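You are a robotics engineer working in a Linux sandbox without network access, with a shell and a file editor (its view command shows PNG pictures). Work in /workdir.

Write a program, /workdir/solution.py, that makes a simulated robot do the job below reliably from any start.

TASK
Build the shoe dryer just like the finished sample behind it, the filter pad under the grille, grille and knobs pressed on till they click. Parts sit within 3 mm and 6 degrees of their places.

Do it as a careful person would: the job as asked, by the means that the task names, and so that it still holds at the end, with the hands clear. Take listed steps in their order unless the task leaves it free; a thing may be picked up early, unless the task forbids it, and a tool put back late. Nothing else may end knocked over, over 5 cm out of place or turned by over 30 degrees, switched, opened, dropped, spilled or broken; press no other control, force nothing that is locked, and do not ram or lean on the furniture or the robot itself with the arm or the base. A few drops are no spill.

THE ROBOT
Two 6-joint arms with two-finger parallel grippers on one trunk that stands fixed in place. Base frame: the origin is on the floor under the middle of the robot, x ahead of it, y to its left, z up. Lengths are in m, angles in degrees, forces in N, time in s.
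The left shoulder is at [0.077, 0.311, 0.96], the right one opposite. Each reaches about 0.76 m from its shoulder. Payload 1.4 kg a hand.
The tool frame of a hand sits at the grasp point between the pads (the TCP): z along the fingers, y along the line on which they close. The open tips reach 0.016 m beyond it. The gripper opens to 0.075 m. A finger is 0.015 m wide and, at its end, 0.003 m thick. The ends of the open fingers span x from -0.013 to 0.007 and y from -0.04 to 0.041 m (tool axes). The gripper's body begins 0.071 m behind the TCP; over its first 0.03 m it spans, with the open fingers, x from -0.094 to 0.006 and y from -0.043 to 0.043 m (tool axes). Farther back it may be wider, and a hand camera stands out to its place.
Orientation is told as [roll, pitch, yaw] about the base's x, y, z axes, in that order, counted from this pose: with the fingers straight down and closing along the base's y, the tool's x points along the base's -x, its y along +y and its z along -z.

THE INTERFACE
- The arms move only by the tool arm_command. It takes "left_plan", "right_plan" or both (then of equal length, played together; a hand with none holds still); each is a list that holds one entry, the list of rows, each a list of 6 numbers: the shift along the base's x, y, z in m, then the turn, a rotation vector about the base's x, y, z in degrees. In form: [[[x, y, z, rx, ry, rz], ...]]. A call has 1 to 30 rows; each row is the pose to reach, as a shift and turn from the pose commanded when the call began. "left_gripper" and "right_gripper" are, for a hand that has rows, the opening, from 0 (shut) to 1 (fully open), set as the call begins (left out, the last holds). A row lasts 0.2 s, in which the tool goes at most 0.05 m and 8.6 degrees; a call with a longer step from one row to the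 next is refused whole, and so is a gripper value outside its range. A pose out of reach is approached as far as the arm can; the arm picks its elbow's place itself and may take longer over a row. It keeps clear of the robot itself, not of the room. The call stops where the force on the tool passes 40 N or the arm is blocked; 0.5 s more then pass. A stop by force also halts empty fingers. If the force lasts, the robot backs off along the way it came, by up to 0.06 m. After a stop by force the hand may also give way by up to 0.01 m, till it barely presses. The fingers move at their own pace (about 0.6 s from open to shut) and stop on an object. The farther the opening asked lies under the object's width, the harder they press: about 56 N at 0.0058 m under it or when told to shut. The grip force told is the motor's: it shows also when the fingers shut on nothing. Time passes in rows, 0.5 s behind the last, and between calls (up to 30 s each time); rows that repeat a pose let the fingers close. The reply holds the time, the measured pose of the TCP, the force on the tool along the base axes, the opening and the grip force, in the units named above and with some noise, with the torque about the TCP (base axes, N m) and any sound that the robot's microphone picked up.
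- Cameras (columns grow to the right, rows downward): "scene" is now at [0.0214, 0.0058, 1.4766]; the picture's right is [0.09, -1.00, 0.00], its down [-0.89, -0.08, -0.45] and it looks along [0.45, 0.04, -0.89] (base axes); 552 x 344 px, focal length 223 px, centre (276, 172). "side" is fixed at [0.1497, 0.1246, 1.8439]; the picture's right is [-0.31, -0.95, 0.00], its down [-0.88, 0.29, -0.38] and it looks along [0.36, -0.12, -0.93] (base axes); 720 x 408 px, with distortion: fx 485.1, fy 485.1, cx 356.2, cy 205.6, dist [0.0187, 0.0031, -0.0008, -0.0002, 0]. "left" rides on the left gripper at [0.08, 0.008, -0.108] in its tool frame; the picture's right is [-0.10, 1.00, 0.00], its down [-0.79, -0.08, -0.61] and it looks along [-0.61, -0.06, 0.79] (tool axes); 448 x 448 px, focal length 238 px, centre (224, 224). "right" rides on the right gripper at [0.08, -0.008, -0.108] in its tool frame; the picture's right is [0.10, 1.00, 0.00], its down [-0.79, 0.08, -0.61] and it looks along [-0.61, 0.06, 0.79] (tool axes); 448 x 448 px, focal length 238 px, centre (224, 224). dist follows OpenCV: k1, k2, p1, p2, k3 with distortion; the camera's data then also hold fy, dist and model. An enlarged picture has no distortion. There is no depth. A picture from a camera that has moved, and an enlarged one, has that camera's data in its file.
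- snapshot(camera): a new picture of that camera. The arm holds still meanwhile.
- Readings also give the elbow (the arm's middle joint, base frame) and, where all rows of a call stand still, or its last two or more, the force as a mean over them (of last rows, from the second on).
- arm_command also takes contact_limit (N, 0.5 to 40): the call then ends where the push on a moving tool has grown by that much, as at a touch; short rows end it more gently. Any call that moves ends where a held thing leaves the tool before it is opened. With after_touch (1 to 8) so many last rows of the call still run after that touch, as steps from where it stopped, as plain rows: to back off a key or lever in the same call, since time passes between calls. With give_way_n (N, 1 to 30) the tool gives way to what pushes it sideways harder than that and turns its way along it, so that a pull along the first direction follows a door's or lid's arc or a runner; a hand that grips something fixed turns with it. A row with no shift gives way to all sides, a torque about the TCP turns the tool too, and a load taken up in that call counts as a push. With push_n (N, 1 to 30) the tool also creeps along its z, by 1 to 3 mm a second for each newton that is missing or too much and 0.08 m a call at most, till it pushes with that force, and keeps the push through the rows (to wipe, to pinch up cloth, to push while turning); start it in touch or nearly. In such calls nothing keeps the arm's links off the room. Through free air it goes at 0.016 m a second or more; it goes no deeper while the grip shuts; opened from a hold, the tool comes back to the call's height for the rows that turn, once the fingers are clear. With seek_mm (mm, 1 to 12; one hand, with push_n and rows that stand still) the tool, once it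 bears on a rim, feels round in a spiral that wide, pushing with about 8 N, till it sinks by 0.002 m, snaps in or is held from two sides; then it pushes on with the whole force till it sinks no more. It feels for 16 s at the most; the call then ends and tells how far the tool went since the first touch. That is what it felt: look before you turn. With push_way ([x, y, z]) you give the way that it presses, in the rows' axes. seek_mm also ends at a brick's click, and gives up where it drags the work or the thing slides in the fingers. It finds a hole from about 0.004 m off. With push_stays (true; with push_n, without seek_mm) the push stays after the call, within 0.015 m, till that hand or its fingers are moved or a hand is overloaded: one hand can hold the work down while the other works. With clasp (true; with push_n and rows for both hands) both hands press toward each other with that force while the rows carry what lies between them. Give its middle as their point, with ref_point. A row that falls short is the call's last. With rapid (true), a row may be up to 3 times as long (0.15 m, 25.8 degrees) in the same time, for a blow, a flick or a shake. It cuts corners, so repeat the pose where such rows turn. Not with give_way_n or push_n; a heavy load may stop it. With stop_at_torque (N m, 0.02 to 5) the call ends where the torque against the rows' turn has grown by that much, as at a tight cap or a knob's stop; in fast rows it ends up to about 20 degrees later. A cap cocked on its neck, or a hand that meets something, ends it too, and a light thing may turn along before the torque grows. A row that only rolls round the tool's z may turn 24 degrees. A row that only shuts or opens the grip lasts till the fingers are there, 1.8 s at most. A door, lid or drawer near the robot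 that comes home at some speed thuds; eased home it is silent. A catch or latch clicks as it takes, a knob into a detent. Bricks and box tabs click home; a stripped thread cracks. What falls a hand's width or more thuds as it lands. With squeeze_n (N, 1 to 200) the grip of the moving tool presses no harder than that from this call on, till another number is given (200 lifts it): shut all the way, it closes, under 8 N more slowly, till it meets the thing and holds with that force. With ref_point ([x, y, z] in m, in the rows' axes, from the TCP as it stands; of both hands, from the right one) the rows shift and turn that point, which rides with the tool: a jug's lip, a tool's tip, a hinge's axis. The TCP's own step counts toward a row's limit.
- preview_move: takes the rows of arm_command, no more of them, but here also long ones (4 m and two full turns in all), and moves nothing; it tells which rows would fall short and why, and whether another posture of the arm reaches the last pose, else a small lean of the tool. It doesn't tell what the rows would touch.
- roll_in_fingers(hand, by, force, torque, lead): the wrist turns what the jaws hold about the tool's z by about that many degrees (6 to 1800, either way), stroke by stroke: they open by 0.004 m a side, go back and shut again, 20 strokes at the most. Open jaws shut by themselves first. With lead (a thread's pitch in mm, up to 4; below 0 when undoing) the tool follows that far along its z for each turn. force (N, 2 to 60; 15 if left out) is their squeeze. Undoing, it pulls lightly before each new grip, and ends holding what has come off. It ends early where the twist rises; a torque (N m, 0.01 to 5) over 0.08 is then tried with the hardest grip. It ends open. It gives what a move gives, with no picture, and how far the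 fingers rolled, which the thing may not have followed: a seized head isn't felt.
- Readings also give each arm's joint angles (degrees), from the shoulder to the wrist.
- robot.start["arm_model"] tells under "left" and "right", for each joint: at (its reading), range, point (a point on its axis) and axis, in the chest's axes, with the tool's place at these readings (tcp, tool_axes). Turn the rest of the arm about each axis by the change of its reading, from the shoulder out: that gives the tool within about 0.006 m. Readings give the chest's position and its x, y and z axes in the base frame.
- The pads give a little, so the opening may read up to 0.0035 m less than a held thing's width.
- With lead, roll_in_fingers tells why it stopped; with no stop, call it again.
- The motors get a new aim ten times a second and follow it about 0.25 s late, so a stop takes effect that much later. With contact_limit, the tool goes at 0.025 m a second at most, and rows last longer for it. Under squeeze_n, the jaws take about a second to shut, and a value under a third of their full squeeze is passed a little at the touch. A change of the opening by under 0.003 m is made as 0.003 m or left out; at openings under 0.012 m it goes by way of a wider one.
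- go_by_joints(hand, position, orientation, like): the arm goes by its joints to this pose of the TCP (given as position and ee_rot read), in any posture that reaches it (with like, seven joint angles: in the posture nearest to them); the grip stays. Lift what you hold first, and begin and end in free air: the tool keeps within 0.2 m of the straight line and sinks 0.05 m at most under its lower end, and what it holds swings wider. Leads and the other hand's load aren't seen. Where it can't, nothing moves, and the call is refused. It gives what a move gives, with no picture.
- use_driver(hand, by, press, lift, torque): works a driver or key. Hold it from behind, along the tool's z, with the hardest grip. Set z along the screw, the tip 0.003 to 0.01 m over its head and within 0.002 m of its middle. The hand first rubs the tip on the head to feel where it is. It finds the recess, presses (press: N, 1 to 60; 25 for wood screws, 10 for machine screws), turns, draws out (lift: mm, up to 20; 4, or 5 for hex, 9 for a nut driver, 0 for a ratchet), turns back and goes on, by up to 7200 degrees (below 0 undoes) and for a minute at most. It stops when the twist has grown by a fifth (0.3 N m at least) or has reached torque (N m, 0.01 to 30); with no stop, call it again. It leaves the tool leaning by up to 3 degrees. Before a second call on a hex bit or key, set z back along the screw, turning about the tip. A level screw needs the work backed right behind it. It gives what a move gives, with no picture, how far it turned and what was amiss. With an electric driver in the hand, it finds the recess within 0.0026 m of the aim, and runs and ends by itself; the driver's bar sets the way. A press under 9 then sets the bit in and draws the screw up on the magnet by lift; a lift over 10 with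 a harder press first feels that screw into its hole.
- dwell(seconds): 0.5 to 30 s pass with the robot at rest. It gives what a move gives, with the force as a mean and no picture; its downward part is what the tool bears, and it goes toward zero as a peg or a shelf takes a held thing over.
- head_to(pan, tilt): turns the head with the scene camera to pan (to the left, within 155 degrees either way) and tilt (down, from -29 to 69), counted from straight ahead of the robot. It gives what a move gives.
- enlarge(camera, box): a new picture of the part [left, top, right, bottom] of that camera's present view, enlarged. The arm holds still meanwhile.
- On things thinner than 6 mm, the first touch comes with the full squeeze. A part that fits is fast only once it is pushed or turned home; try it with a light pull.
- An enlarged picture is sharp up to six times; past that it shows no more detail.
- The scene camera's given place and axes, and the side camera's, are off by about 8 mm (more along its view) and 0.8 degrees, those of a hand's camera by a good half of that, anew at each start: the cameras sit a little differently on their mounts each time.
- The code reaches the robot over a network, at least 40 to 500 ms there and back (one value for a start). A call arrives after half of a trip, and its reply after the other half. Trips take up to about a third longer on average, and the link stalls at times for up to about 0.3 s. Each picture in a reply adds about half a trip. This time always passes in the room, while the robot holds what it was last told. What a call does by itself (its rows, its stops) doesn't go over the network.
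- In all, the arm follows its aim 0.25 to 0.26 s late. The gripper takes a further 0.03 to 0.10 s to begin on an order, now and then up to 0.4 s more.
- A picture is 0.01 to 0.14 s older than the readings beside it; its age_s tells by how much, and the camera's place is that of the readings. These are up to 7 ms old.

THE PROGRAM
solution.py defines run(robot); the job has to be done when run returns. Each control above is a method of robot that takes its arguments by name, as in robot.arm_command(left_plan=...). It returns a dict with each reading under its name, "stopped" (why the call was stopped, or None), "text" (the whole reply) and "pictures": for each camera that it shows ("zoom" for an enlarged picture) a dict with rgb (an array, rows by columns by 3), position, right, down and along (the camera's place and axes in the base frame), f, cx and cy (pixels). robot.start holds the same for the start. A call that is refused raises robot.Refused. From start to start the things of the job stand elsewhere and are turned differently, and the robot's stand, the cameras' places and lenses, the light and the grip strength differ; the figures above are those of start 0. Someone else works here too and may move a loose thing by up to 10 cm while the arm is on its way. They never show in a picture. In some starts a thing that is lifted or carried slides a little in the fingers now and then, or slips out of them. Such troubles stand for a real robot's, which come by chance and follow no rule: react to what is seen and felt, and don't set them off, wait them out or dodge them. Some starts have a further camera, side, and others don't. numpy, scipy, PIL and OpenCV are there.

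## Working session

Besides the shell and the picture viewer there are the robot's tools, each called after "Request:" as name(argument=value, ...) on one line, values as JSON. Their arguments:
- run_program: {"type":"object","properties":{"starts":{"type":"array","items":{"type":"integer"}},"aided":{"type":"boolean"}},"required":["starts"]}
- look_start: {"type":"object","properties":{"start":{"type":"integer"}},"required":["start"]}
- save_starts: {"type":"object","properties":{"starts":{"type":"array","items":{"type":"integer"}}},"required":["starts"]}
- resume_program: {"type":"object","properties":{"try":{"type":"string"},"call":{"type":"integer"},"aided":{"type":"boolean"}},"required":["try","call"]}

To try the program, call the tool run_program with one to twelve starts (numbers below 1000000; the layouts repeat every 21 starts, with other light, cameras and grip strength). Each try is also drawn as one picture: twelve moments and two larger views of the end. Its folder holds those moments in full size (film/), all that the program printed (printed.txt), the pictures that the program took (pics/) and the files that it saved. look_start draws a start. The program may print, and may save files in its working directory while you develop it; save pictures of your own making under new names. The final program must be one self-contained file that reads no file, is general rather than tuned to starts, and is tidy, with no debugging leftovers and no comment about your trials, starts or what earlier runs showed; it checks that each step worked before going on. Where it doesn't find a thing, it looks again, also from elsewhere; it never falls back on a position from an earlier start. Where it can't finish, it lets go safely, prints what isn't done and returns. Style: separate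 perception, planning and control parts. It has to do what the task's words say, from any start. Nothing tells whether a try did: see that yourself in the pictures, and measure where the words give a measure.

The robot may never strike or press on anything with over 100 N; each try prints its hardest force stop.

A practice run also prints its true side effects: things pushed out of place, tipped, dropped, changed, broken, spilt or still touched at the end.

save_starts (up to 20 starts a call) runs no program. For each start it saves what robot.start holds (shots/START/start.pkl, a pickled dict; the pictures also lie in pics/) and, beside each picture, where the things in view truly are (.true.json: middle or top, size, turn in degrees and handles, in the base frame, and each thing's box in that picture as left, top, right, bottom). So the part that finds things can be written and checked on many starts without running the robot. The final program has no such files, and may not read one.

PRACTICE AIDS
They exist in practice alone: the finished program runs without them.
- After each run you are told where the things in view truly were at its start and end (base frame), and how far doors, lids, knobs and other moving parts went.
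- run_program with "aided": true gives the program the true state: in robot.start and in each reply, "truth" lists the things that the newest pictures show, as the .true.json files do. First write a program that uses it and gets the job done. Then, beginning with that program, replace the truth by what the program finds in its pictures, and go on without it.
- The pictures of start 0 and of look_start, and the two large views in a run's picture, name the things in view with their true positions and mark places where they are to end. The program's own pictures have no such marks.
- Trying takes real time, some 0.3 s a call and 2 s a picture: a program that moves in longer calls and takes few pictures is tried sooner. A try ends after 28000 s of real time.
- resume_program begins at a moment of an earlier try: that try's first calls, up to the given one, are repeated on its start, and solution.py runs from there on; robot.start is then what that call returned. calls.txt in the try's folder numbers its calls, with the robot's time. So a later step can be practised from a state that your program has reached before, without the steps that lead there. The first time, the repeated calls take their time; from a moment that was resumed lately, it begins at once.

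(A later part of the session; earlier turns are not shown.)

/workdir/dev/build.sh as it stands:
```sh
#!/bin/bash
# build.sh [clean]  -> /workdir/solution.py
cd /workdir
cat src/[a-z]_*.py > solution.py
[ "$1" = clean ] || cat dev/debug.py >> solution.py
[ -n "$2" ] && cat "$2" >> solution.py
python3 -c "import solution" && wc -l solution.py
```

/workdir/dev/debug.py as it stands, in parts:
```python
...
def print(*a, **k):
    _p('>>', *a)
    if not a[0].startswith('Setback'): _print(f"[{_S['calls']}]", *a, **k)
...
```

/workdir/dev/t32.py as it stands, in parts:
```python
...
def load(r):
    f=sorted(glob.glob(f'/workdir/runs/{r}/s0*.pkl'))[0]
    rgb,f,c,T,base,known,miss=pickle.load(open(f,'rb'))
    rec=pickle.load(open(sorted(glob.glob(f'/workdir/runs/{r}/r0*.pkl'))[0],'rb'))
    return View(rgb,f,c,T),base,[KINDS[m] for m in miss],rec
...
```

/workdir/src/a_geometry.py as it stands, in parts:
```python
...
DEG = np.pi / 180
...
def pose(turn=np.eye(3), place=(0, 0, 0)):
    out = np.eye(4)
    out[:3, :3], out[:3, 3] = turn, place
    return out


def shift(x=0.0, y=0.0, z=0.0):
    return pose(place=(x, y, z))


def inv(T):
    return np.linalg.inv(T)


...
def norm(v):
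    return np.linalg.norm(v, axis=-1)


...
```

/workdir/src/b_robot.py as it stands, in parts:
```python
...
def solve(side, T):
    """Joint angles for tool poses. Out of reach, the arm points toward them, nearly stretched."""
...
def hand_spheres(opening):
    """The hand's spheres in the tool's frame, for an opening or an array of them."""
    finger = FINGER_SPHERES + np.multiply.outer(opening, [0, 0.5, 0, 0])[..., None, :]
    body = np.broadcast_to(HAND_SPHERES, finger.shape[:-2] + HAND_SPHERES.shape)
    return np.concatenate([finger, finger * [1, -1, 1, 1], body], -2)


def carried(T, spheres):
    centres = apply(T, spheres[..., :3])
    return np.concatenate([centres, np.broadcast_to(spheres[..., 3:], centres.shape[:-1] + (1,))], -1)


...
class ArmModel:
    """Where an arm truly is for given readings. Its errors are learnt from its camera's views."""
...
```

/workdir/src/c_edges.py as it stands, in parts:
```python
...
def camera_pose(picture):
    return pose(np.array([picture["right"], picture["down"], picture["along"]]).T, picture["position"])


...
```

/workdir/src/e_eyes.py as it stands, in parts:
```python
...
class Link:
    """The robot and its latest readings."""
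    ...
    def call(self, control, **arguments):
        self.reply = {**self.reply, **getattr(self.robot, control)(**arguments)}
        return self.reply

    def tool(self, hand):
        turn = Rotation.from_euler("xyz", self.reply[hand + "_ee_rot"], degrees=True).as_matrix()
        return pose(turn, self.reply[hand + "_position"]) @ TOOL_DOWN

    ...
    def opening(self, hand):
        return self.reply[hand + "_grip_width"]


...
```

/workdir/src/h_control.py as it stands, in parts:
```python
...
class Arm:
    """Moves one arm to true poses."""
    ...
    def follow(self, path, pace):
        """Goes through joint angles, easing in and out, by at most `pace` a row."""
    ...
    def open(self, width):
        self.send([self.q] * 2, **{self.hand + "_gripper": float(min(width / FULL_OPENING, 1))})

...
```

```bash
cd /workdir && python3 - <<'E'
import json,glob,numpy as np
for f in sorted(glob.glob('runs/055_start224/pics/*.json')):
    d=json.load(open(f)); n=f.split('/')[-1]
    p=np.array(d.get('position')); a=np.array(d.get('along'))
    for name,x in (('old',[.783,-.239,.763]),('new',[.863,-.211,.755])):
        v=np.array(x)-p; ang=np.degrees(np.arccos(v@a/np.linalg.norm(v)))
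        if ang<(12 if p[2]<1.3 else 3): print(n[:-5],name,round(ang),'head' if p[2]>1.3 else 'hand', end=' | ')
E
grep -n "def survey" -A48 src/e_eyes.py
```

```text
018_left new 6 hand | 029_left old 7 hand | 031_left old 11 hand | 031_left new 6 hand | 045_right old 11 hand | 045_right new 9 hand | 053_right new 12 hand | 286_zoom old 1 hand | 286_zoom new 3 hand | 290_zoom old 8 hand | 290_zoom new 8 hand | 293_zoom old 5 hand | 293_zoom new 6 hand | 339_zoom old 7 hand | 343_zoom old 9 hand | 394_zoom old 12 hand | 523_zoom old 8 hand | 523_zoom new 9 hand | 526_zoom new 12 hand | 564_zoom old 12 hand | 568_zoom old 6 hand | 568_zoom new 12 hand | 571_zoom old 8 hand | 141:    def survey(self):
142-        """Checks the base and all known parts with the head camera, and looks for the parts that are missing."""
143-        scene, robot = self.scene, self.robot_things()
144-        view = self.head.mosaic(apply(scene.base, np.vstack([WORK_AREA, cuboid(0.8, 0.36, -0.05, 0.09)])))
145-        self.follow_base(view, robot)
146-        for part in list(scene.parts):
147-            others = robot + scene.things([part])
148-            if visible_share(part.kind.shape, part.T, view, others) < 0.4:
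149-                continue
150-            if part in scene.loose:
151-                finding = locate(part.kind, [part.T], view, 0.005, ON_A_TOP, others, best=1)
152-                if finding.score < 0.45:
153-                    scene.remove(part)
154-                elif norm(difference(part.T, finding.T)[:3]) > 0.002:
155-                    part.T, part.doubtful = finding.T, part.doubtful or finding.score < LIKELY
156-            elif colour_agreement(part.kind, part.T, view, others) < 0.1:
157-                scene.remove(part)
158-        self.find_seated(view, robot)
159-        changed = changes(self.first_view or view, view)
160-        self.search(view, robot, changed)
161-        self.search_changes(view, robot, changed)
162-        self.first_view = self.first_view or view
163-
164-    def find_seated(self, view, robot):
165-        """Takes note of parts that turn out to be in their seats after a failed move."""
166-        scene = self.scene
167-        for seat in (seat for seat in scene.seats if scene.failed(seat.kind) and not seat.kind.clicks):
168-            kind, goal = seat.kind, scene.base @ seat.place
169-            near = [part for part in scene.loose if part.kind is kind and norm(part.T[:3, 3] - goal[:3, 3]) < 0.012]
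170-            others = robot + scene.things(near)
171-            if seat.ready and (near or kind in scene.missing()) and colour_agreement(kind, goal, view, others) > 0.4:
172-                finding = find_standing(kind, goal, [self.head.close(kind.shape, goal, 0.02)], others)
173-                if finding and finding.score > 0.65 and is_seated(kind, finding.T, goal):
174-                    seat.part = Part(kind, goal)
175-                    scene.parts = [part for part in scene.parts if part not in near] + [seat.part]
176-
177-    def follow_base(self, view, robot):
178-        scene = self.scene
179-        others = robot + scene.things()[1:]
180-        base = locate(DRYER_BASE, [scene.base], view, 0.01, spread([5, 5, 0.1], [0.05, 0.05, 3]), others, best=1)
181-        if base.fit is None or base.fit.quality < 0.5:
182-            turned = scene.base @ rot(2, np.arange(-30, 31, 5) * DEG)
183-            wide = locate(DRYER_BASE, turned, view, 0.12, spread([9, 9, 0.1], [0.05, 0.05, 5]), robot)
184-            base = wide if wide.score > max(base.score + 0.1, LIKELY) else Finding(DRYER_BASE, scene.base)
185-        if norm(apply(base.T, BASE.points) - apply(scene.base, BASE.points)).max() > 0.002:
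186-            for seat in scene.seats:
187-                if seat.part:
188-                    seat.part.T = base.T @ inv(scene.base) @ seat.part.T
189-            scene.base = base.T
```

```bash
cd /workdir && ls runs/055_start224/pics | grep -v json | awk -F_ '$1>200 && $1<300' | tr '\n' ' '; python3 - <<'E'
import json,glob,numpy as np,cv2
ims=[]
for f in sorted(glob.glob('runs/055_start224/pics/*.json')):
    d=json.load(open(f)); n=f.split('/')[-1]
    if not 150<int(n[:3])<400: continue
    p=np.array(d['position']); im=cv2.imread(f[:-5]+'.png')
    v=np.array([.81,-.23,.76])-p; z=v@d['along']
    if z<=0.02: continue
    u=d['cx']+d['f']*(v@d['right'])/z; w=d['cy']+d['f']*(v@d['down'])/z; r=d['f']*0.13/z
    if not (0<u<im.shape[1] and 0<w<im.shape[0]): continue
    if p[2]<1.3 and not 225<int(n[:3])<300: continue
    k=110/r; c=cv2.warpAffine(im,np.array([[k,0,110-k*u],[0,k,110-k*w]]),(220,220),flags=cv2.INTER_AREA)
    cv2.putText(c,n[:-5]+(' H' if p[2]>1.3 else ''),(3,14),0,.5,(0,255,255)); ims.append(c)
print(len(ims))
while len(ims)%8: ims.append(0*ims[0])
cv2.imwrite('v/a.png',np.vstack([np.hstack(ims[i:i+8]) for i in range(0,len(ims),8)]))
E
```

```text
201_right.png 202_zoom.png 203_zoom.png 218_right.png 219_zoom.png 220_zoom.png 222_zoom.png 223_zoom.png 226_zoom.png 230_zoom.png 233_zoom.png 236_right.png 237_zoom.png 238_zoom.png 243_right.png 244_zoom.png 245_zoom.png 252_right.png 253_zoom.png 254_zoom.png 262_right.png 263_zoom.png 264_zoom.png 278_right.png 279_zoom.png 280_zoom.png 282_zoom.png 283_zoom.png 286_zoom.png 290_zoom.png 293_zoom.png 296_right.png 297_zoom.png 298_zoom.png 21
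```

View /workdir/v/a.png

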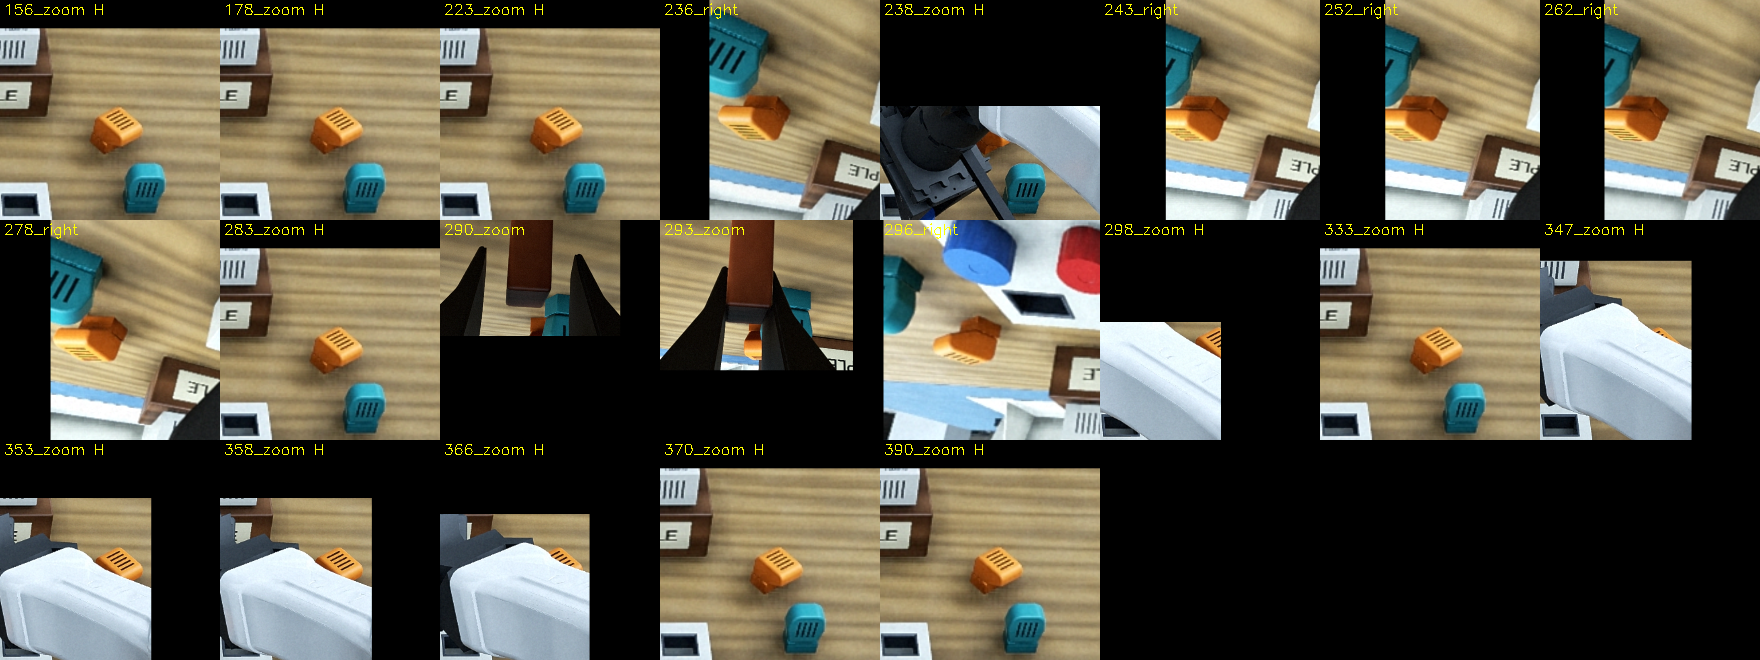

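```bash
cd /workdir && python3 - <<'E'
import json,glob,numpy as np,cv2
ims=[]
for f in sorted(glob.glob('runs/055_start224/pics/*.json')):
    d=json.load(open(f)); n=f.split('/')[-1]
    if not 400<int(n[:3]): continue
    p=np.array(d['position']); im=cv2.imread(f[:-5]+'.png')
    v=np.array([.81,-.23,.76])-p; z=v@d['along']
    if z<=0.02: continue
    u=d['cx']+d['f']*(v@d['right'])/z; w=d['cy']+d['f']*(v@d['down'])/z; r=d['f']*0.13/z
    if not (0<u<im.shape[1] and 0<w<im.shape[0]): continue
    k=110/r; c=cv2.warpAffine(im,np.array([[k,0,110-k*u],[0,k,110-k*w]]),(220,220),flags=cv2.INTER_AREA)
    cv2.putText(c,n[:-5]+(' H' if p[2]>1.3 else ''),(3,14),0,.5,(0,255,255)); ims.append(c)
print(len(ims))
while len(ims)%8: ims.append(0*ims[0])
cv2.imwrite('v/a.png',np.vstack([np.hstack(ims[i:i+8]) for i in range(0,len(ims),8)]))
E
```

```text
59
```

View /workdir/v/a.png

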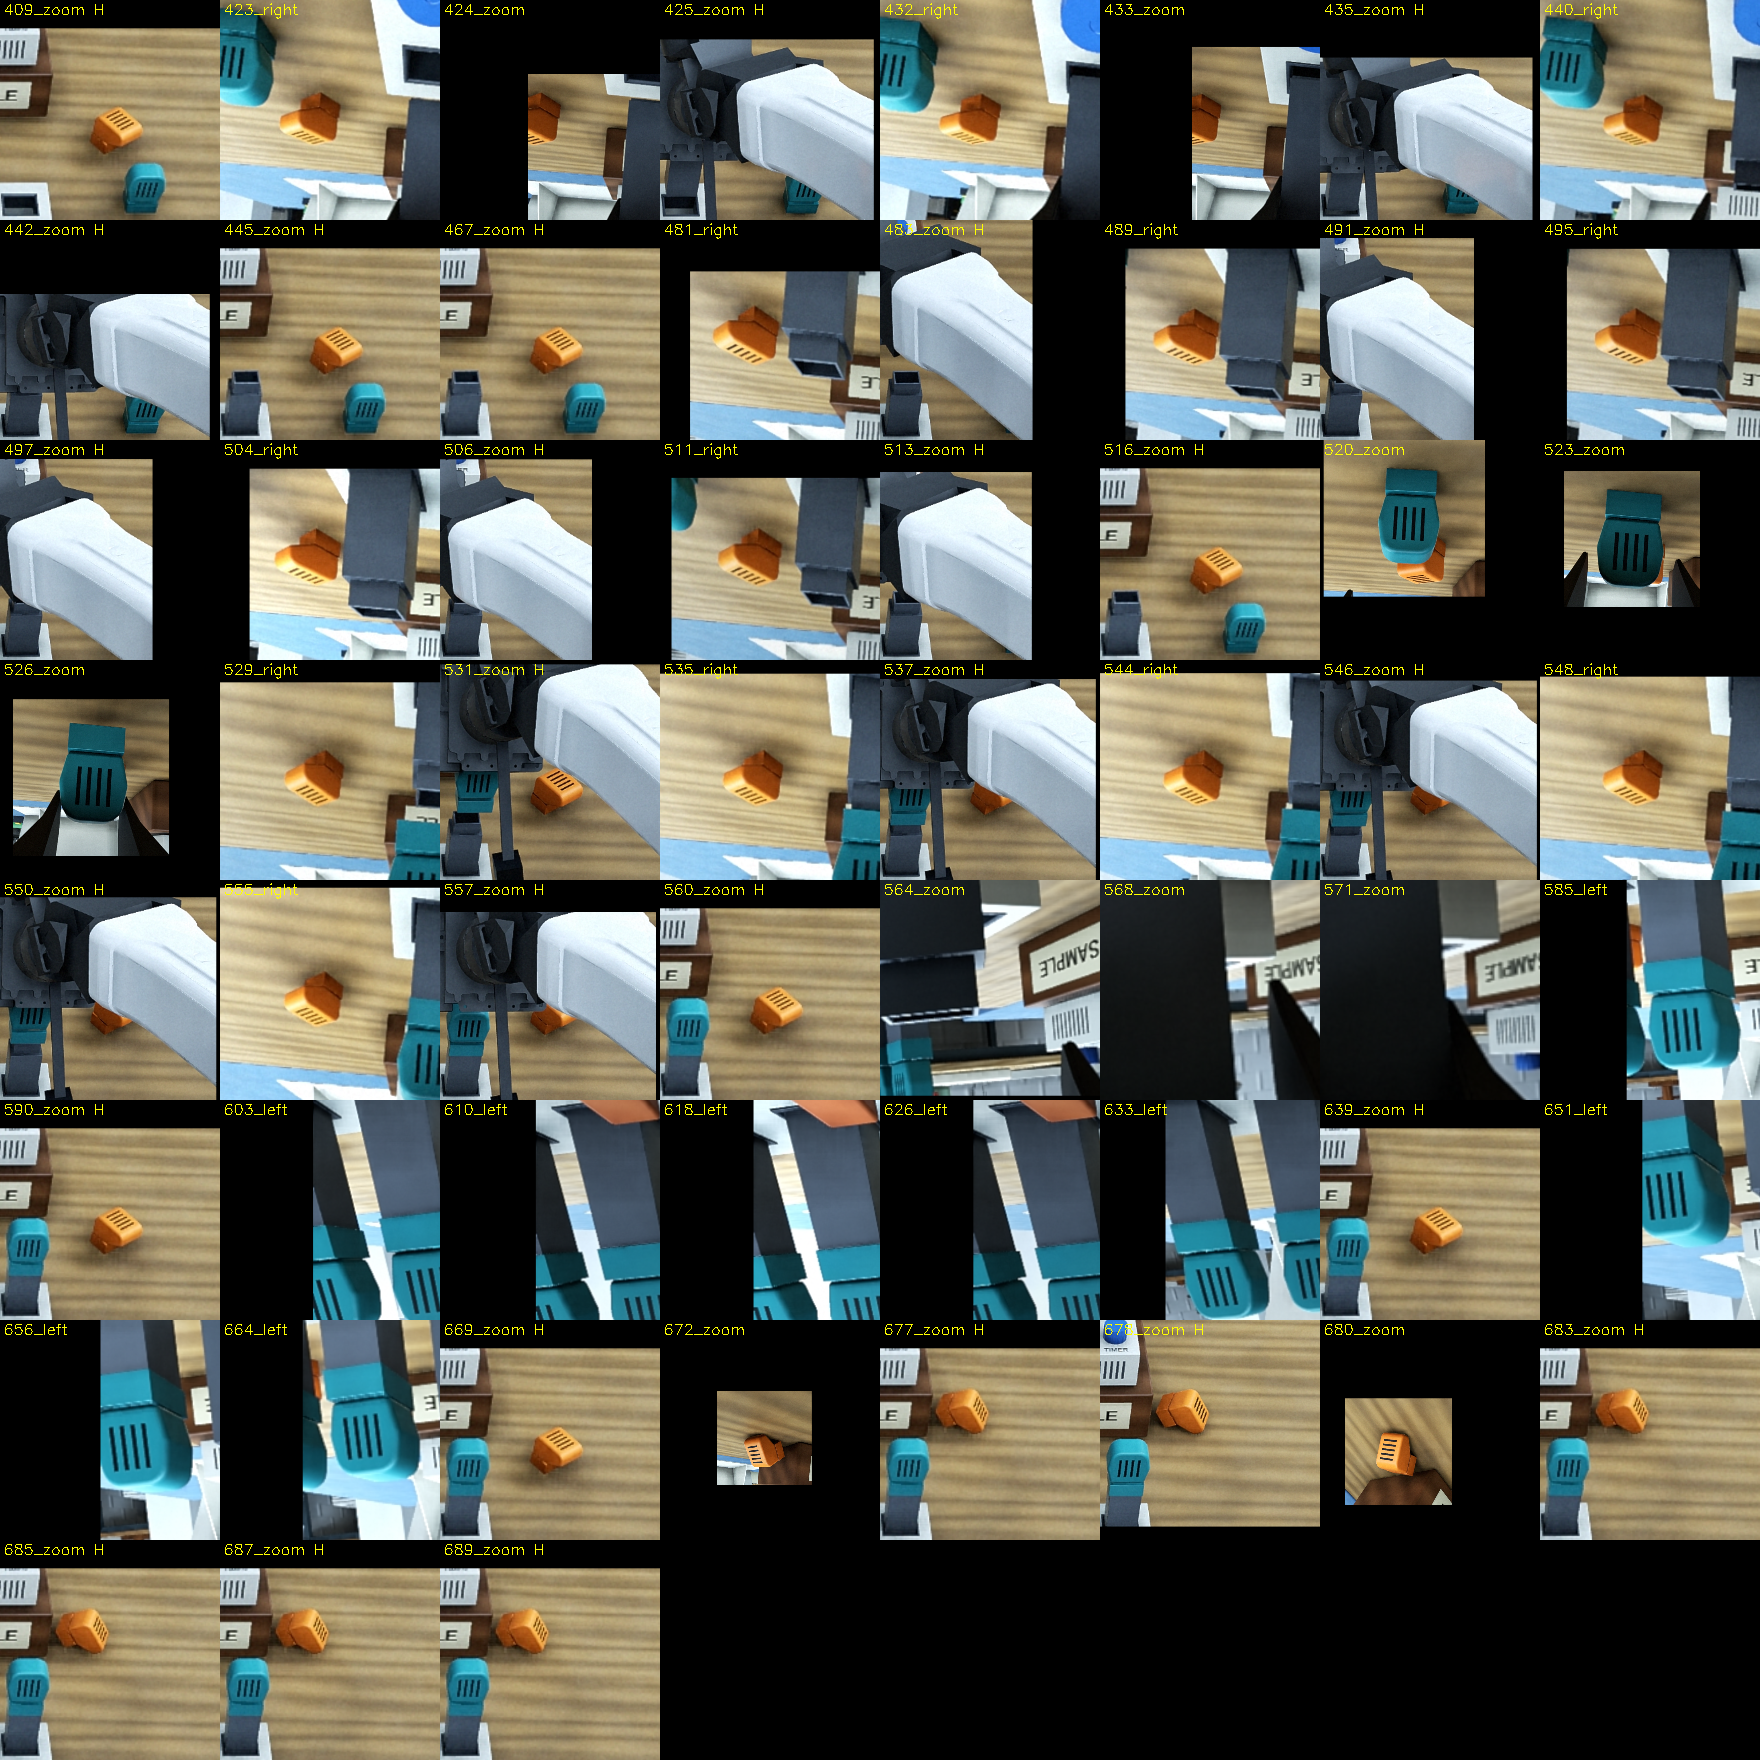

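```bash
cd /workdir && sed -n 1,228p src/b_robot.py; cat runs/055_start224/pics/672_zoom.json
```

```text
SIDES = {"left": 1, "right": -1}
UPPER_ARM, FOREARM, WRIST, HAND = 0.264, (0.245, 0, 0.06), 0.074, (0.044, 0, 0.1663)
TOOL_DOWN = rot(1, np.pi)
STIFFNESS = np.array([75, 75, 75, 14, 10, 10])   # of the joints, in N m per radian
COMMAND_LIMITS = np.array([[-147, -87, -70, -88, -88, -118], [147, 117, 84, 88, 88, 118]]) * DEG
STRAIGHT = -np.arctan2(FOREARM[0], FOREARM[2])   # the elbow's angle in a stretched arm
STRETCHED = UPPER_ARM + norm(np.array(FOREARM))  # its length from shoulder to wrist


def shoulder_of(side):
    return shift(0.06, 0.3 * side, 0.96)


def chain(side, q):
    """Frames of the shoulder, upper arm, forearm, wrist and tool for joint angles along q's last axis."""
    q = np.moveaxis(q, -1, 0)
    shoulder = shoulder_of(side) @ rot(2, q[0]) @ shift(x=0.02)
    upper = shoulder @ rot(1, q[1])
    fore = upper @ shift(z=UPPER_ARM) @ rot(1, q[2])
    wrist = fore @ shift(*FOREARM) @ rot(1, q[3])
    tool = wrist @ shift(x=WRIST) @ rot(2, q[4]) @ rot(0, q[5]) @ rot(1, np.pi / 2) @ shift(*HAND)
    return shoulder, upper, fore, wrist, tool


def solve(side, T):
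    """Joint angles for tool poses. Out of reach, the arm points toward them, nearly stretched."""
    flange = inv(shoulder_of(side)) @ T @ inv(shift(*HAND)) @ rot(1, -np.pi / 2)
    x, y, z = np.moveaxis(flange[..., :3, 3], -1, 0)
    swing = np.arctan2(y, x)
    M = rot(2, -swing) @ flange
    pitch = (np.arctan2(-M[..., 2, 0], M[..., 0, 0]) + np.pi / 2) % (2 * np.pi) - np.pi / 2
    out, up = np.hypot(x, y) - 0.02 - WRIST * np.cos(pitch), z + WRIST * np.sin(pitch)
    fore = norm(np.array(FOREARM))
    stretch = (out ** 2 + up ** 2 - UPPER_ARM ** 2 - fore ** 2) / (2 * UPPER_ARM * fore)
    bend = np.arccos(np.clip(stretch, -1, np.cos(5 * DEG)))
    lean = np.arctan2(out, up) - np.arctan2(fore * np.sin(bend), UPPER_ARM + fore * np.cos(bend))
    elbow = bend + STRAIGHT
    yaw, roll = np.arcsin(np.clip(M[..., 1, 0], -1, 1)), np.arctan2(-M[..., 1, 2], M[..., 1, 1])
    return np.stack([swing, lean, elbow, pitch - lean - elbow, yaw, roll], -1)


def pressing(side, q, sideways):
    """By how much to command the joints beyond q for each newton with which the fingers are to press downward.

    A command that goes straight down also pushes along a slanting hand, which may slide the work over the table.
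    That share of the push is held to `sideways`.
    """
    pinches = (chain(side, q + 1e-5 * np.eye(7, 6))[-1] @ shift(z=PINCH))[:, :3, 3]
    J = (pinches[:6] - pinches[6]).T / 1e-5
    force = np.linalg.solve(J / STIFFNESS @ J.T, UP)
    force /= -force[2]
    force[:2] /= max(norm(force[:2]) / sideways, 1)
    return force @ J / STIFFNESS


def finger_shape(side):
    """A finger in the tool's frame, with its inner face at y = 0."""
    tip, kink, root, foot = (rect(6 - back, thick, z, (6 + back) / 2, side * thick / 2)
                             for back, thick, z in ((-6, 3, 14), (-26, 8.5, -12), (-47, 18, -40), (-94, 28, -62)))
    return Shape(sharp=[np.vstack([tip, kink]), np.vstack([kink, root]), np.vstack([root, foot])])


FINGERS = {side: finger_shape(side) for side in (-1, 1)}
PALM = Shape(sharp=[cuboid(100, 90, -104, -62, -44), cylinder(33, -200, -104, -44, sides=12)])
CAMERA_ARM = Shape(sharp=[cuboid(90, 20, -132, -114, 35), cuboid(30, 44, -136, -110, 92)])
LINKS = [Shape(sharp=[cuboid(110, 110, -75, 40, -10)]),
         Shape(sharp=[cuboid(70, 84, -30, 290)]),
         Shape(sharp=[cuboid(130, 100, -40, 95, 25), cuboid(200, 70, 25, 95, 180)]),
         Shape(sharp=[cuboid(140, 70, -35, 95, 38)])]
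TRUNK = Shape(sharp=[cuboid(270, 880, 840, 895, 25), cuboid(90, 90, 895, 1400, -20)])

# For collision checks, the hand as spheres (x, y, z, radius). A finger's y counts from its inner face.
FINGER_SPHERES = MM * np.array([(x, r, z, r) for z, r, xs in (
    (13.5, 1.5, (-5, 5)), (5, 2.5, (-10, 3.5)), (-3, 3.5, (-17, -7, 2)), (-13, 4.5, (-24, -12, 1)),
    (-25, 6.5, (-30, -16, -2)), (-39, 9, (-40, -22, -4)), (-57, 13, (-84, -58, -32, -8))) for x in xs])
HAND_SPHERES = MM * np.array([(x, y, -84, 24) for x in (-72, -44, -16) for y in (-22, 22)]
                             + [(-44, 0, z, 36) for z in (-120, -150, -180)]
                             + [(x, 0, -122, 15) for x in (10, 35, 60)] + [(89, y, -116, 21) for y in (-8, 8)])
LENS = MM * np.array([80, 0, -108])
FOREARM_SPHERES = MM * np.array([(x, 0, 60, 42) for x in (85, 125, 165, 205, 245)])
WRIST_SPHERES = MM * np.array([(37, 0, 0, 40), (74, 0, 55, 45)])


def hand_spheres(opening):
    """The hand's spheres in the tool's frame, for an opening or an array of them."""
    finger = FINGER_SPHERES + np.multiply.outer(opening, [0, 0.5, 0, 0])[..., None, :]
    body = np.broadcast_to(HAND_SPHERES, finger.shape[:-2] + HAND_SPHERES.shape)
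    return np.concatenate([finger, finger * [1, -1, 1, 1], body], -2)


def carried(T, spheres):
    centres = apply(T, spheres[..., :3])
    return np.concatenate([centres, np.broadcast_to(spheres[..., 3:], centres.shape[:-1] + (1,))], -1)


def hand_things(tool, opening):
    return [(FINGERS[side], tool @ shift(y=side * opening / 2)) for side in FINGERS] + [(PALM, tool)]


def fingertips(opening):
    tips = [solid + [0, side * opening / 2, 0] for side in FINGERS for solid in FINGERS[side].solids[:2]]
    return Shape(smooth=np.array(tips) / MM)


class ArmModel:
    """Where an arm truly is for given readings. Its errors are learnt from its camera's views."""

    # Errors: the six joints' zeros, the sag of three joints per metre of lever, the arm's root, the camera's mount.
    PRIOR = np.r_[np.array([1.5, 2, 2, 3, 3, 3, 1.5, 1.5, 1.5]) * DEG,
                  spread(15, [0.3, 0.3, 1]), spread([4, 4, 7], 0.5)]
    UNEXPLAINED = spread(0.7, 0.2)
    TCP_DOUBT = np.array([0.3, 0.5, 1.5]) * MM

    def __init__(self, side, lens, ahead):
        self.side, self.lens = side, lens
        self.errors, self.covariance = np.zeros(len(self.PRIOR)), np.diag(self.PRIOR ** 2)
        self.sightings, self.tcps = [], []
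        self.outset = np.zeros(2)   # by how much the true wrist lies farther out than the joints' errors explain
        self.face(ahead)

    def face(self, ahead):
        """Keeps the arm on the side of the work, since the room behind the robot is unknown."""
        self.ahead = ahead
        self.low = np.array([max(ahead / DEG - 105, -145), -45, -69, -88, -88, -118]) * DEG
        self.high = np.array([min(ahead / DEG + 105, 145), 116, 80, 88, 88, 118]) * DEG

    @property
    def drift(self):
        """How far a hand that hangs straight ahead is off its reading. Mostly, that is the error of the world frame."""
        q = np.array([0, 30, -10, 70, 0, 0]) * DEG
        return (self.tool(q) - chain(self.side, q)[-1])[:2, 3]

    def outset_at(self, q):
        return np.cos(q[..., 0]) * self.outset[0] + np.sin(q[..., 0]) * self.outset[1]

    def slack(self, q, caution=1.0):
        """How far the joints are from their limits. A millimetre of reach that is left counts as a degree.

        An outset, either way, costs that much reach: beyond it the true arm no longer follows the readings.
        With less caution, the hand may fall short by the rest.
        """
        spare = STRETCHED * (1 - np.cos((q[..., 2] + self.errors[2] - STRAIGHT) / 2))
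        spare = spare - np.maximum(caution * abs(self.outset_at(q)), 0.5 * MM)
        return np.minimum(np.minimum(q - self.low, self.high - q).min(-1), spare / MM * DEG)

    def within_reach(self, q):
        """Joint angles that the arm can be sent to. An elbow that is too straight is bent without turning the hand."""
        outset = self.outset_at(q)
        least_bend = 2 * np.arccos(1 - np.maximum(outset - 3 * MM, abs(outset) / 2) / STRETCHED)
        least = np.maximum(STRAIGHT + least_bend - self.errors[2], COMMAND_LIMITS[0, 2])
        excess = np.maximum(least - q[..., 2], 0)
        return np.clip(q + excess[..., None] * [0, -0.49, 1, -0.51, 0, 0], *COMMAND_LIMITS)

    def bias(self, q, errors):
        _, upper, fore, wrist, tool = chain(self.side, q)
        hand = (tool @ shift(-0.044, 0, -0.1))[..., :2, 3]
        outward = np.stack([np.cos(q[..., 0]), np.sin(q[..., 0])], -1)
        levers = np.stack([((hand - joint[..., :2, 3]) * outward).sum(-1) for joint in (upper, fore, wrist)], -1)
        return errors[:6] + (levers * errors[6:9]) @ np.eye(6)[1:4]

    def root(self, errors):
        return shoulder_of(self.side) @ twist(errors[9:15]) @ inv(shoulder_of(self.side))

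    def frames(self, q, errors=None):
        errors = self.errors if errors is None else errors
        return [self.root(errors) @ frame for frame in chain(self.side, q + self.bias(q, errors))]

    def tool(self, q):
        return self.frames(q)[-1]

    def camera(self, q, errors=None):
        errors = self.errors if errors is None else errors
        return self.frames(q, errors)[-1] @ self.lens @ twist(errors[15:])

    @property
    def mount(self):
        """The camera's pose in the tool's frame."""
        return self.lens @ twist(self.errors[15:])

    def joints_at(self, camera):
        return self.joints(camera @ inv(self.mount))

    def joints(self, T):
        """The readings at which the tool truly has these poses. Out of reach, they lie beyond the limits."""
        true = solve(self.side, inv(self.root(self.errors)) @ T)
        return true - self.bias(true - self.errors[:6], self.errors)

    def things(self, q, opening):
        frames = self.frames(q)
        return hand_things(frames[-1], opening) + list(zip(LINKS, frames))

    def link_spheres(self, q):
        _, _, fore, wrist, _ = self.frames(q)
        return np.concatenate([carried(fore, FOREARM_SPHERES), carried(wrist, WRIST_SPHERES)], -2)

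    def doubt(self, q, T):
        """Covariance, in its own frame, of where a thing at T will appear to the camera."""
        seen = inv(self.camera(q)) @ T
        steps = np.eye(len(self.errors)) * 1e-5
        J = np.array([untwist(inv(T) @ self.camera(q, self.errors + step) @ seen) for step in steps]).T / 1e-5
        return J @ self.covariance @ J.T + np.diag(self.UNEXPLAINED ** 2)

    def learn(self, q, base, seen, information):
        """Takes in that the base, standing at `base`, had the pose `seen` in the camera's frame."""
        covariance = inv(information + np.eye(6)) + np.diag(self.UNEXPLAINED ** 2)
        self.sightings.append((q, inv(base), seen, np.linalg.cholesky(inv(covariance)).T))
        self.refit()

    def learn_tcp(self, seen):
        """Takes in where the TCP lies in the camera's frame."""
        self.tcps.append(seen)
        self.refit()

    def refit(self):
        qs, into_base, seens, weights = map(np.array, zip(*self.sightings))

        def misfit(scaled):
            errors = scaled * self.PRIOR
            off = into_base @ self.camera(qs, errors) @ seens
            off = np.c_[off[:, :3, 3], Rotation.from_matrix(off[:, :3, :3]).as_rotvec()]
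            tcp = np.reshape(self.tcps, (-1, 3)) - inv(self.lens @ twist(errors[15:]))[:3, 3]
            return np.r_[np.einsum("nij,nj->ni", weights, off).ravel(), (tcp / self.TCP_DOUBT).ravel(), scaled]

        result = least_squares(misfit, self.errors / self.PRIOR, loss="soft_l1", f_scale=2.5)
        self.errors = result.x * self.PRIOR
        self.covariance = inv(result.jac.T @ result.jac) * np.outer(self.PRIOR, self.PRIOR)


{"position": [0.625, -0.3151, 0.8198], "right": [-0.395, 0.9131, -0.1018], "down": [-0.173, 0.0349, 0.9844], "along": [0.9022, 0.4063, 0.1441], "f": 776.0, "cx": 209.0, "cy": 540.7, "age_s": 0.025}
```

```bash
cd /workdir && sed -n 1,200p src/g_planning.py; sed -n 1,60p src/e_eyes.py
```

```text
# ======================================================================================================
# Planning
# ======================================================================================================

PICK_GAP, RELEASE_GAP = 0.010, 0.004   # between each open finger and the part
LIFT = 0.03                            # height over the rim or the table from which a part is lowered
TIGHT, ROOMY = 0.005, 0.016            # clearances that are just enough, and comfortable
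MOVE_COST = 1.0
MOST_MOVES, MOST_FAILURES = 70, 10   # in all, and for each kind of part


class Obstacles:
    """Boxes round (shape, pose, trust) triples. A well known thing may be approached closer by its trust."""

    def __init__(self, things):
        self.boxes = [(T @ shift(*(solid.min(0) + solid.max(0)) / 2), np.ptp(solid, axis=0) / 2, trust)
                      for shape, T, trust in things for solid in shape.solids]

    @classmethod
    def of(cls, scene, without=(), more=(), seated=()):
        loose = scene.loose
        parts = [(part.kind.shape, part.T, 0.003 * (part not in loose)) for part in scene.parts if part not in without]
        parts += [(shape, T, 0.003) for shape, T in seated] + [(shape, T, 0) for shape, T in scene.sample]
        rough = [(shape, T, -0.01) for shape, T in [(TRUNK, np.eye(4)), *more]]
        return cls([(TABLE, scene.base, 0.004), (BASE, scene.base, 0.004), *parts, *rough])

    def gaps(self, spheres, far=0.06):
        """Clearance from each box (columns) of each set of spheres (rows), up to `far`."""
        middles = spheres[..., :3].mean(1)
        extents = (norm(spheres[..., :3] - middles[:, None]) + spheres[..., 3]).max(1)
        gaps = np.full((len(spheres), len(self.boxes)), far)
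        for k, (T, half, trust) in enumerate(self.boxes):
            into = inv(T)
            near = np.flatnonzero(norm(np.maximum(abs(apply(into, middles)) - half, 0)) < extents + far)
            beyond = abs(apply(into, spheres[near, :, :3].reshape(-1, 3))) - half
            distance = norm(np.maximum(beyond, 0)) + np.minimum(beyond.max(1), 0)
            clearance = distance.reshape(spheres[near].shape[:2]) - spheres[near, :, 3]
            gaps[near, k] = np.minimum(clearance.min(1) + trust, far)
        return gaps


def opening_for(width, gap):
    return np.minimum(width + 2 * gap, FULL_OPENING)


def approach_of(tool):
    """The direction in which the tool comes to a part: halfway between downward and along the fingers."""
    return unit(tool[..., :3, 2] - UP)


def backed_off(kind, T, tool):
    """The tool, withdrawn from a part at T until the fingers are well clear of it."""
    way = -approach_of(tool)
    corners = apply(T, kind.shape.corners) - (tool @ shift(z=PINCH))[..., None, :3, 3]
    length = (corners * way[..., None, :]).sum(-1).max(-1) + 0.03
    out = tool.copy()
    out[..., :3, 3] += way * length[..., None]
    return out


def grasp_costs(kind, places, models, obstacles, grasps, seating=False, useful=True):
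    """How awkward it is for each arm to take or leave a part with each grasp: an array (place, arm, grasp)."""
    caution = 0.5 if grasps is kind.far_grasps else 1.0
    grasps, widths, own = grasps
    costs = np.full((len(places), len(models), len(grasps)), np.inf)
    hands = hand_spheres(opening_for(widths, RELEASE_GAP if seating else PICK_GAP))
    palms = Obstacles([(kind.shape, np.eye(4), 0.003)]).gaps(carried(grasps, hand_spheres(widths + 0.03)), ROOMY)

    # First what depends on the part's stance alone: the fingers point downward and stay above its foot.
    stances, stance = np.unique(places[:, 2, :3].round(4), axis=0, return_inverse=True)
    spheres, ups = carried(grasps, hands), np.einsum("si,gij->sgj", stances, grasps[:, :3, :3])
    feet = (stances @ kind.shape.points.T).min(1, keepdims=True)
    above = np.array([(spheres[..., :3] @ up - spheres[..., 3]).min(1) for up in stances]) > feet - 0.012
    handy = above & (ups[..., 2] < -np.cos(76 * DEG)) & (abs(ups[..., 1]) < 0.6) & (palms.min(1) > TIGHT) & useful
    p, g = np.nonzero(handy[stance.ravel()])
    tools = (shift(z=kind.drop * seating) @ places)[p] @ grasps[g]
    keep = np.max([model.slack(model.joints(tools), caution) for model in models], axis=0) > DEG
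    p, g, tools = p[keep], g[keep], tools[keep]

    gaps = obstacles.gaps(carried(tools, hands[g]), ROOMY)
    keep = gaps.min(1) > TIGHT
    p, g, tools, gaps = p[keep], g[keep], tools[keep], gaps[keep]
    lift = LIFT + (kind.entry - kind.drop) * seating
    press = 0.05 if kind.clicks and seating else 0.005
    keys = np.stack([tools, shift(z=lift) @ tools, backed_off(kind, places[p], tools), shift(z=-press) @ tools])
    slack = np.array([model.slack(model.joints(keys), caution).min(0) for model in models])
    for T in (keys[1], keys[2], (keys[0] + keys[2]) / 2):
        gaps = np.minimum(gaps, obstacles.gaps(carried(T, hands[g]), ROOMY))
    gaps = np.c_[gaps, palms[g]]
    crowding = ((1 - gaps / ROOMY) ** 2).sum(1) * 1.5
    tilt = np.arccos(-keys[0, :, 2, 2].clip(-1, 1))
    cost = crowding + (0.5 if seating else 0.2) * (tilt / (55 * DEG)) ** 3 + own[g] / 2
    sights = np.linspace(apply(keys[2], LENS[None]), (keys[0] @ shift(z=PINCH))[:, None, :3, 3], 10, axis=1)[:, :8, 0]
    cost += 1 - obstacles.gaps(np.dstack([sights, np.zeros(sights.shape[:2])]), 0.01).min(1).clip(0) / 0.01
    if seating and kind.clicks:
        cost += (tilt / (46 * DEG)) ** 6
    for k, model in enumerate(models):
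        fits = np.flatnonzero((slack[k] > DEG) & (gaps.min(1) > TIGHT))
        fits = fits[obstacles.gaps(model.link_spheres(model.joints(keys[0, fits])), ROOMY).min(1) > 2 * TIGHT]
        cramp = sum(np.maximum(1 - slack[k, fits] / (wanted * DEG), 0) ** 2 for wanted in (20, 10))
        costs[p[fits], k, g[fits]] = cost[fits] + cramp
    return costs


def table_spots(scene):
    """Places on the table among those of the loose parts, since nothing else is known of the table's extent."""
    feet = apply(inv(scene.base), np.array([middle_of(part.kind.shape, part.T) for part in scene.parts]))
    hull = ConvexHull(np.vstack([feet[:, :2], rect(0.5, 0.3, 0)[:, :2]])).equations
    grid = np.mgrid[-0.6:0.6:0.02, -0.3:0.3:0.02].reshape(2, -1).T
    behind = (grid[:, 1] > -0.02) & (abs(grid[:, 0]) < 0.2 + grid[:, 1])
    grid = grid[((grid @ hull[:, :2].T + hull[:, 2]).max(1) < 0.005) & ~behind]
    return apply(scene.base, np.c_[grid, np.full(len(grid), -BASE_HEIGHT * MM)])


def stages(scene, part, stances, avoid, most, turns):
    """Poses at free spots of the table where a part can be left for the time being, farther from `avoid` than now."""
    spots = scene.spots
    if avoid is not None:
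        spots = spots[norm((spots - avoid)[:, :2]) > max(norm((part.T[:3, 3] - avoid)[:2]) + 0.04, 0.17)]
    heights = np.array([shift(z=z) for z in (0.02, 0.07, 0.12)])
    room = Obstacles.of(scene, [part]).gaps(carried(heights, np.c_[spots, np.zeros(len(spots))]).swapaxes(0, 1), 0.12)
    room = room[:, 1:].min(1) - norm(part.kind.shape.high - part.kind.shape.middle) * 0.7
    chosen = []
    while len(chosen) < most and room.max(initial=0) > 0.025:
        chosen.append(spots[room.argmax()])
        room[norm(spots - chosen[-1]) < 0.07] = 0
    poses = [shift(*spot) @ turn @ stance for spot in chosen for turn in rot(2, turns * DEG) for stance in stances]
    return np.reshape(poses, (-1, 4, 4))


def halts_for(scene, part, avoid):
    """Stages for a part on its way. One that has fallen may need some at which it is only half set up."""
    kind = part.kind
    if kind.is_upright(part.T):
        return stages(scene, part, kind.rests[:1], avoid, 16, np.arange(0, 360 / kind.turns, 15))
    now = kind.uprightness(part.T)
    rests = [rest for rest in kind.rests if kind.uprightness(rest) > now + 0.3 or rest is kind.rests[0]]
    halts = stages(scene, part, [*rests, kind.rest_like(part.T)], avoid, 6, np.arange(0, 360, 24))

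    # A knob is so low that the hand has to stay a little above the table to turn it by a right angle.
    return shift(z=0.008 * kind.is_round) @ halts


@dataclass
class Move:
    """One arm takes a part and leaves it at `place`, which is in its seat or, without one, on the table."""
    cost: float
    part: Part = None
    arm: int = 0
    grasp: np.ndarray = None
    width: float = 0.0
    place: np.ndarray = None
    seat: Seat = None
    skewed: bool = False


def reluctance(scene, kind, tools):
    """Extra cost of tool poses like those of moves that have failed."""
    cost = np.zeros(tools.shape[:-2])
    for failed in (T for other, *ends in scene.failures if other is kind for T in ends):
        as_slanted = tools[..., 2, :3] @ failed[2, :3] > np.cos(4 * DEG)
        alike = np.einsum("...ij,ij", tools[..., :3, :3], failed[:3, :3]) > 1 + 2 * np.cos(18 * DEG)
        cost += 0.15 * as_slanted + 0.5 * alike * (norm(tools[..., :3, 3] - failed[:3, 3]) < 0.015)
    return cost


def weariness(scene, kind, halts):
    """Extra cost of halts on the table after earlier ones, so that a part isn't carried round in circles."""
    earlier = np.reshape([T[:3, 3] for other, T in scene.stops if other is kind], (-1, 3))
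    return (0.1 + 0.3 * (norm(halts[:, None, :3, 3] - earlier) < 0.02)).sum(1)


def handling_costs(scene, models, kind, places, obstacles, grasps, **options):
    costs = grasp_costs(kind, places, models, obstacles, grasps, **options)
    p, arm, g = np.nonzero(np.isfinite(costs))
    costs[p, arm, g] += reluctance(scene, kind, places[p] @ grasps[0][g])
    return costs


def pick_costs(scene, models, part, obstacles, grasps):
    level = levelled(part.kind, part.T, scene.level)
    T = level if is_near(level, part.T, 0.005, 8) else part.T
    return handling_costs(scene, models, part.kind, T[None], obstacles, grasps)[0]


def is_remote(scene, models, part):
    """Tells whether a part is much easier to take with a far grasp than with a proper one."""
    def cost(grasps):
        return pick_costs(scene, models, part, Obstacles.of(scene, [part]), grasps).min()

    proper = cost(part.kind.grasps)
    return proper > MOVE_COST and proper > cost(part.kind.far_grasps) + MOVE_COST


def first_move(scene, models, part, seat, ignoring=(), avoid=None, skewed=False):
    """The first move of the cheapest series that takes a part to a seat or, without one, to a free spot."""
    kind, obstacles = part.kind, Obstacles.of(scene, [part, *ignoring])
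    grasps = kind.far_grasps if skewed else kind.grasps
    start = pick_costs(scene, models, part, obstacles, grasps) + MOVE_COST
    places, to_go = np.empty((0, 4, 4)), np.empty((0,) + start.shape)
# ======================================================================================================
# Perception: the cameras and what they tell about the scene
# ======================================================================================================


class Link:
    """The robot and its latest readings."""

    def __init__(self, robot):
        self.robot, self.reply = robot, robot.start

    def call(self, control, **arguments):
        self.reply = {**self.reply, **getattr(self.robot, control)(**arguments)}
        return self.reply

    def tool(self, hand):
        turn = Rotation.from_euler("xyz", self.reply[hand + "_ee_rot"], degrees=True).as_matrix()
        return pose(turn, self.reply[hand + "_position"]) @ TOOL_DOWN

    def joints(self, hand):
        return solve(SIDES[hand], self.tool(hand))

    def opening(self, hand):
        return self.reply[hand + "_grip_width"]


class Camera:
    """Gives views that are balanced on the white base. `correct` turns a told camera pose into the believed one."""

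    def __init__(self, link, name, told, correct, colours=COLOURS):
        picture = link.robot.start["pictures"][name]
        self.link, self.name, self.told, self.correct, self.colours = link, name, told, correct, colours
        self.f, self.centre = picture["f"], np.array([picture["cx"], picture["cy"]])
        self.size, self.gains = np.array(picture["rgb"].shape[1::-1]), np.ones(3, np.float32)

    def view(self, picture):
        rgb = np.clip(picture["rgb"] * self.gains, 0, 255).astype(np.uint8)
        centre = (picture["cx"] - 0.5, picture["cy"] - 0.5)
        return View(rgb, picture["f"], centre, self.correct(camera_pose(picture)), self.colours)

    def whole(self):
        return self.view(self.link.call("snapshot", camera=self.name)["pictures"][self.name])

    def part(self, corner, span):
        corner = np.clip(corner, 0, self.size - span)
        box = [float(v) for v in np.r_[corner, np.minimum(corner + span, self.size)]]
        return self.view(self.link.call("enlarge", camera=self.name, box=box)["pictures"]["zoom"])

    def bounds(self, points):
        pixels = project(self.correct(self.told()), self.f, self.centre, points).clip(0, self.size)
        return (pixels.min(0) + pixels.max(0)) / 2, np.ptp(pixels, axis=0)

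    def close(self, shape, T, margin):
        return self.around(apply(T, shape.skin), margin)

    def around(self, points, margin):
        """An enlarged view of the points and a margin round them."""
        middle, extent = self.bounds((points[:, None] + margin * np.vstack([np.eye(3), -np.eye(3)])).reshape(-1, 3))
        span = max((extent / self.size).max(), 1 / 6) * self.size
        return self.whole() if span[0] > 0.9 * self.size[0] else self.part(middle - span / 2, span)
```

```bash
cd /workdir && cat > dev/x_probe224.py <<'E'


def run(robot):
    link = Link(robot)
    U, _, Vt = np.linalg.svd(np.array([[0.10, 1.0, 0], [-0.79, 0.08, -0.61], [-0.61, 0.06, 0.79]]).T)
    lens = pose(U @ Vt, [0.08, -0.008, -0.108])
    cam = camera_pose({"position": [0.625, -0.3151, 0.8198], "right": [-0.395, 0.9131, -0.1018], "down": [-0.173, 0.0349, 0.9844], "along": [0.9022, 0.4063, 0.1441]})
    goal = cam @ inv(lens)
    arm = Arm(link, "right", ArmModel(-1, lens, 0.0))
    def report(tag):
        r = link.call("snapshot", camera="scene")
        shoe = [(t['centre'], t['tilt']) for t in r['truth'] if t['name'] == 'shoe nozzle' and t['centre'][1] < -0.1]
        s = carried(link.tool("right"), hand_spheres(link.opening("right")))
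        gap = (norm(s[:, :3] - [.783, -.239, .763]) - s[:, 3]).min() - 0.03
        print(tag, 't', r['t'], 'tcp', r['right_position'], 'gap', round(gap, 3), shoe)
    print('goal', goal[:3, 3].round(3), (solve(-1, goal) / DEG).round(), 'now', (arm.q / DEG).round())
    report('start')
    q0, q1, q2 = arm.q, solve(-1, shift(-0.08, -0.02, 0.10) @ goal), solve(-1, goal)
    for a, b, n in ((q0, q1, 6), (q1, q2, 4)):
        for k in range(1, n + 1):
            arm.follow([a + (b - a) * k / n], 0.012)
            report(k)
E
dev/build.sh clean dev/x_probe224.py
```

```text
2680 solution.py
```

Request:
resume_program(try="055_start224", call=613, aided=true)

```text
start 224: the program ran to its end; ended at 1204 s after 21 calls; force stops 0; side effects: none; picture: runs/056_start224/film.png
truly, at the start (base frame, m): long duct middle [0.534, 0.258, 0.807], turned 27.0 degrees; long duct middle [0.492, -0.115, 0.807], turned -114.0 degrees; short duct middle [0.756, 0.151, 0.787], turned -85.0 degrees; short duct middle [0.47, -0.047, 0.787], turned 48.0 degrees; shoe nozzle middle [0.783, -0.239, 0.763], turned -56.0 degrees; shoe nozzle middle [0.563, 0.149, 0.763], turned -175.0 degrees; mitten nozzle middle [0.578, 0.38, 0.769], turned 163.0 degrees; mitten nozzle middle [0.693, -0.255, 0.769], turned -91.0 degrees; filter pad middle [0.47, -0.193, 0.749], turned 143.0 degrees; cedar block middle [0.544, -0.346, 0.762], turned 106.0 degrees; filter grille middle [0.461, 0.044, 0.746], turned -21.0 degrees; heat knob middle [0.519, 0.329, 0.749], turned 29.0 degrees; timer knob middle [0.533, -0.419, 0.749], turned -145.0 degrees
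truly, at the end (base frame, m): long duct middle [0.65, 0.073, 0.837], turned 90.0 degrees; long duct middle [0.65, 0.011, 0.837], turned -90.0 degrees; short duct middle [0.65, -0.113, 0.817], turned -90.0 degrees; short duct middle [0.65, -0.051, 0.817], turned 90.0 degrees; shoe nozzle middle [0.783, -0.239, 0.763], turned -56.0 degrees; shoe nozzle middle [0.64, 0.072, 0.913], turned -90.0 degrees; mitten nozzle middle [0.65, -0.051, 0.879], turned 91.0 degrees; mitten nozzle middle [0.65, -0.112, 0.879], turned -91.0 degrees; filter pad middle [0.588, 0.049, 0.779], turned 90.0 degrees; cedar block middle [0.588, -0.02, 0.792], turned 90.0 degrees; filter grille middle [0.588, 0.05, 0.796], turned 90.0 degrees; heat knob middle [0.588, -0.068, 0.8], turned 29.0 degrees; timer knob middle [0.588, -0.118, 0.8], turned -26.0 degrees; dryer base middle [0.62, -0.02, 0.771], turned -90.0 degrees
goal [ 0.747 -0.26   0.837] [ -0.  67. -38.   2.  18. -11.] now [-75.  -5.  -0.  80.   0.  -0.]
start t 1168.2 tcp [0.1255, -0.5489, 1.0604] gap 0.717 [([0.783, -0.239, 0.763], 0)]
1 t 1172.0 tcp [0.213, -0.5874, 1.0397] gap 0.654 [([0.783, -0.239, 0.763], 0)]
2 t 1176.0 tcp [0.3189, -0.5968, 1.0239] gap 0.573 [([0.783, -0.239, 0.763], 0)]
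3 t 1180.0 tcp [0.4286, -0.5676, 1.001] gap 0.471 [([0.783, -0.239, 0.763], 0)]
4 t 1184.1 tcp [0.5309, -0.5029, 0.9815] gap 0.36 [([0.783, -0.239, 0.763], 0)]
5 t 1188.3 tcp [0.6137, -0.4053, 0.9587] gap 0.248 [([0.783, -0.239, 0.763], 0)]
6 t 1192.8 tcp [0.6654, -0.2813, 0.9386] gap 0.173 [([0.783, -0.239, 0.763], 0)]
1 t 1195.3 tcp [0.6919, -0.2757, 0.919] gap 0.141 [([0.783, -0.239, 0.763], 0)]
2 t 1197.9 tcp [0.7131, -0.2704, 0.8943] gap 0.109 [([0.783, -0.239, 0.763], 0)]
3 t 1200.5 tcp [0.7318, -0.2641, 0.8688] gap 0.078 [([0.783, -0.239, 0.763], 0)]
4 t 1203.2 tcp [0.7488, -0.2599, 0.8429] gap 0.048 [([0.783, -0.239, 0.763], 0)]
```

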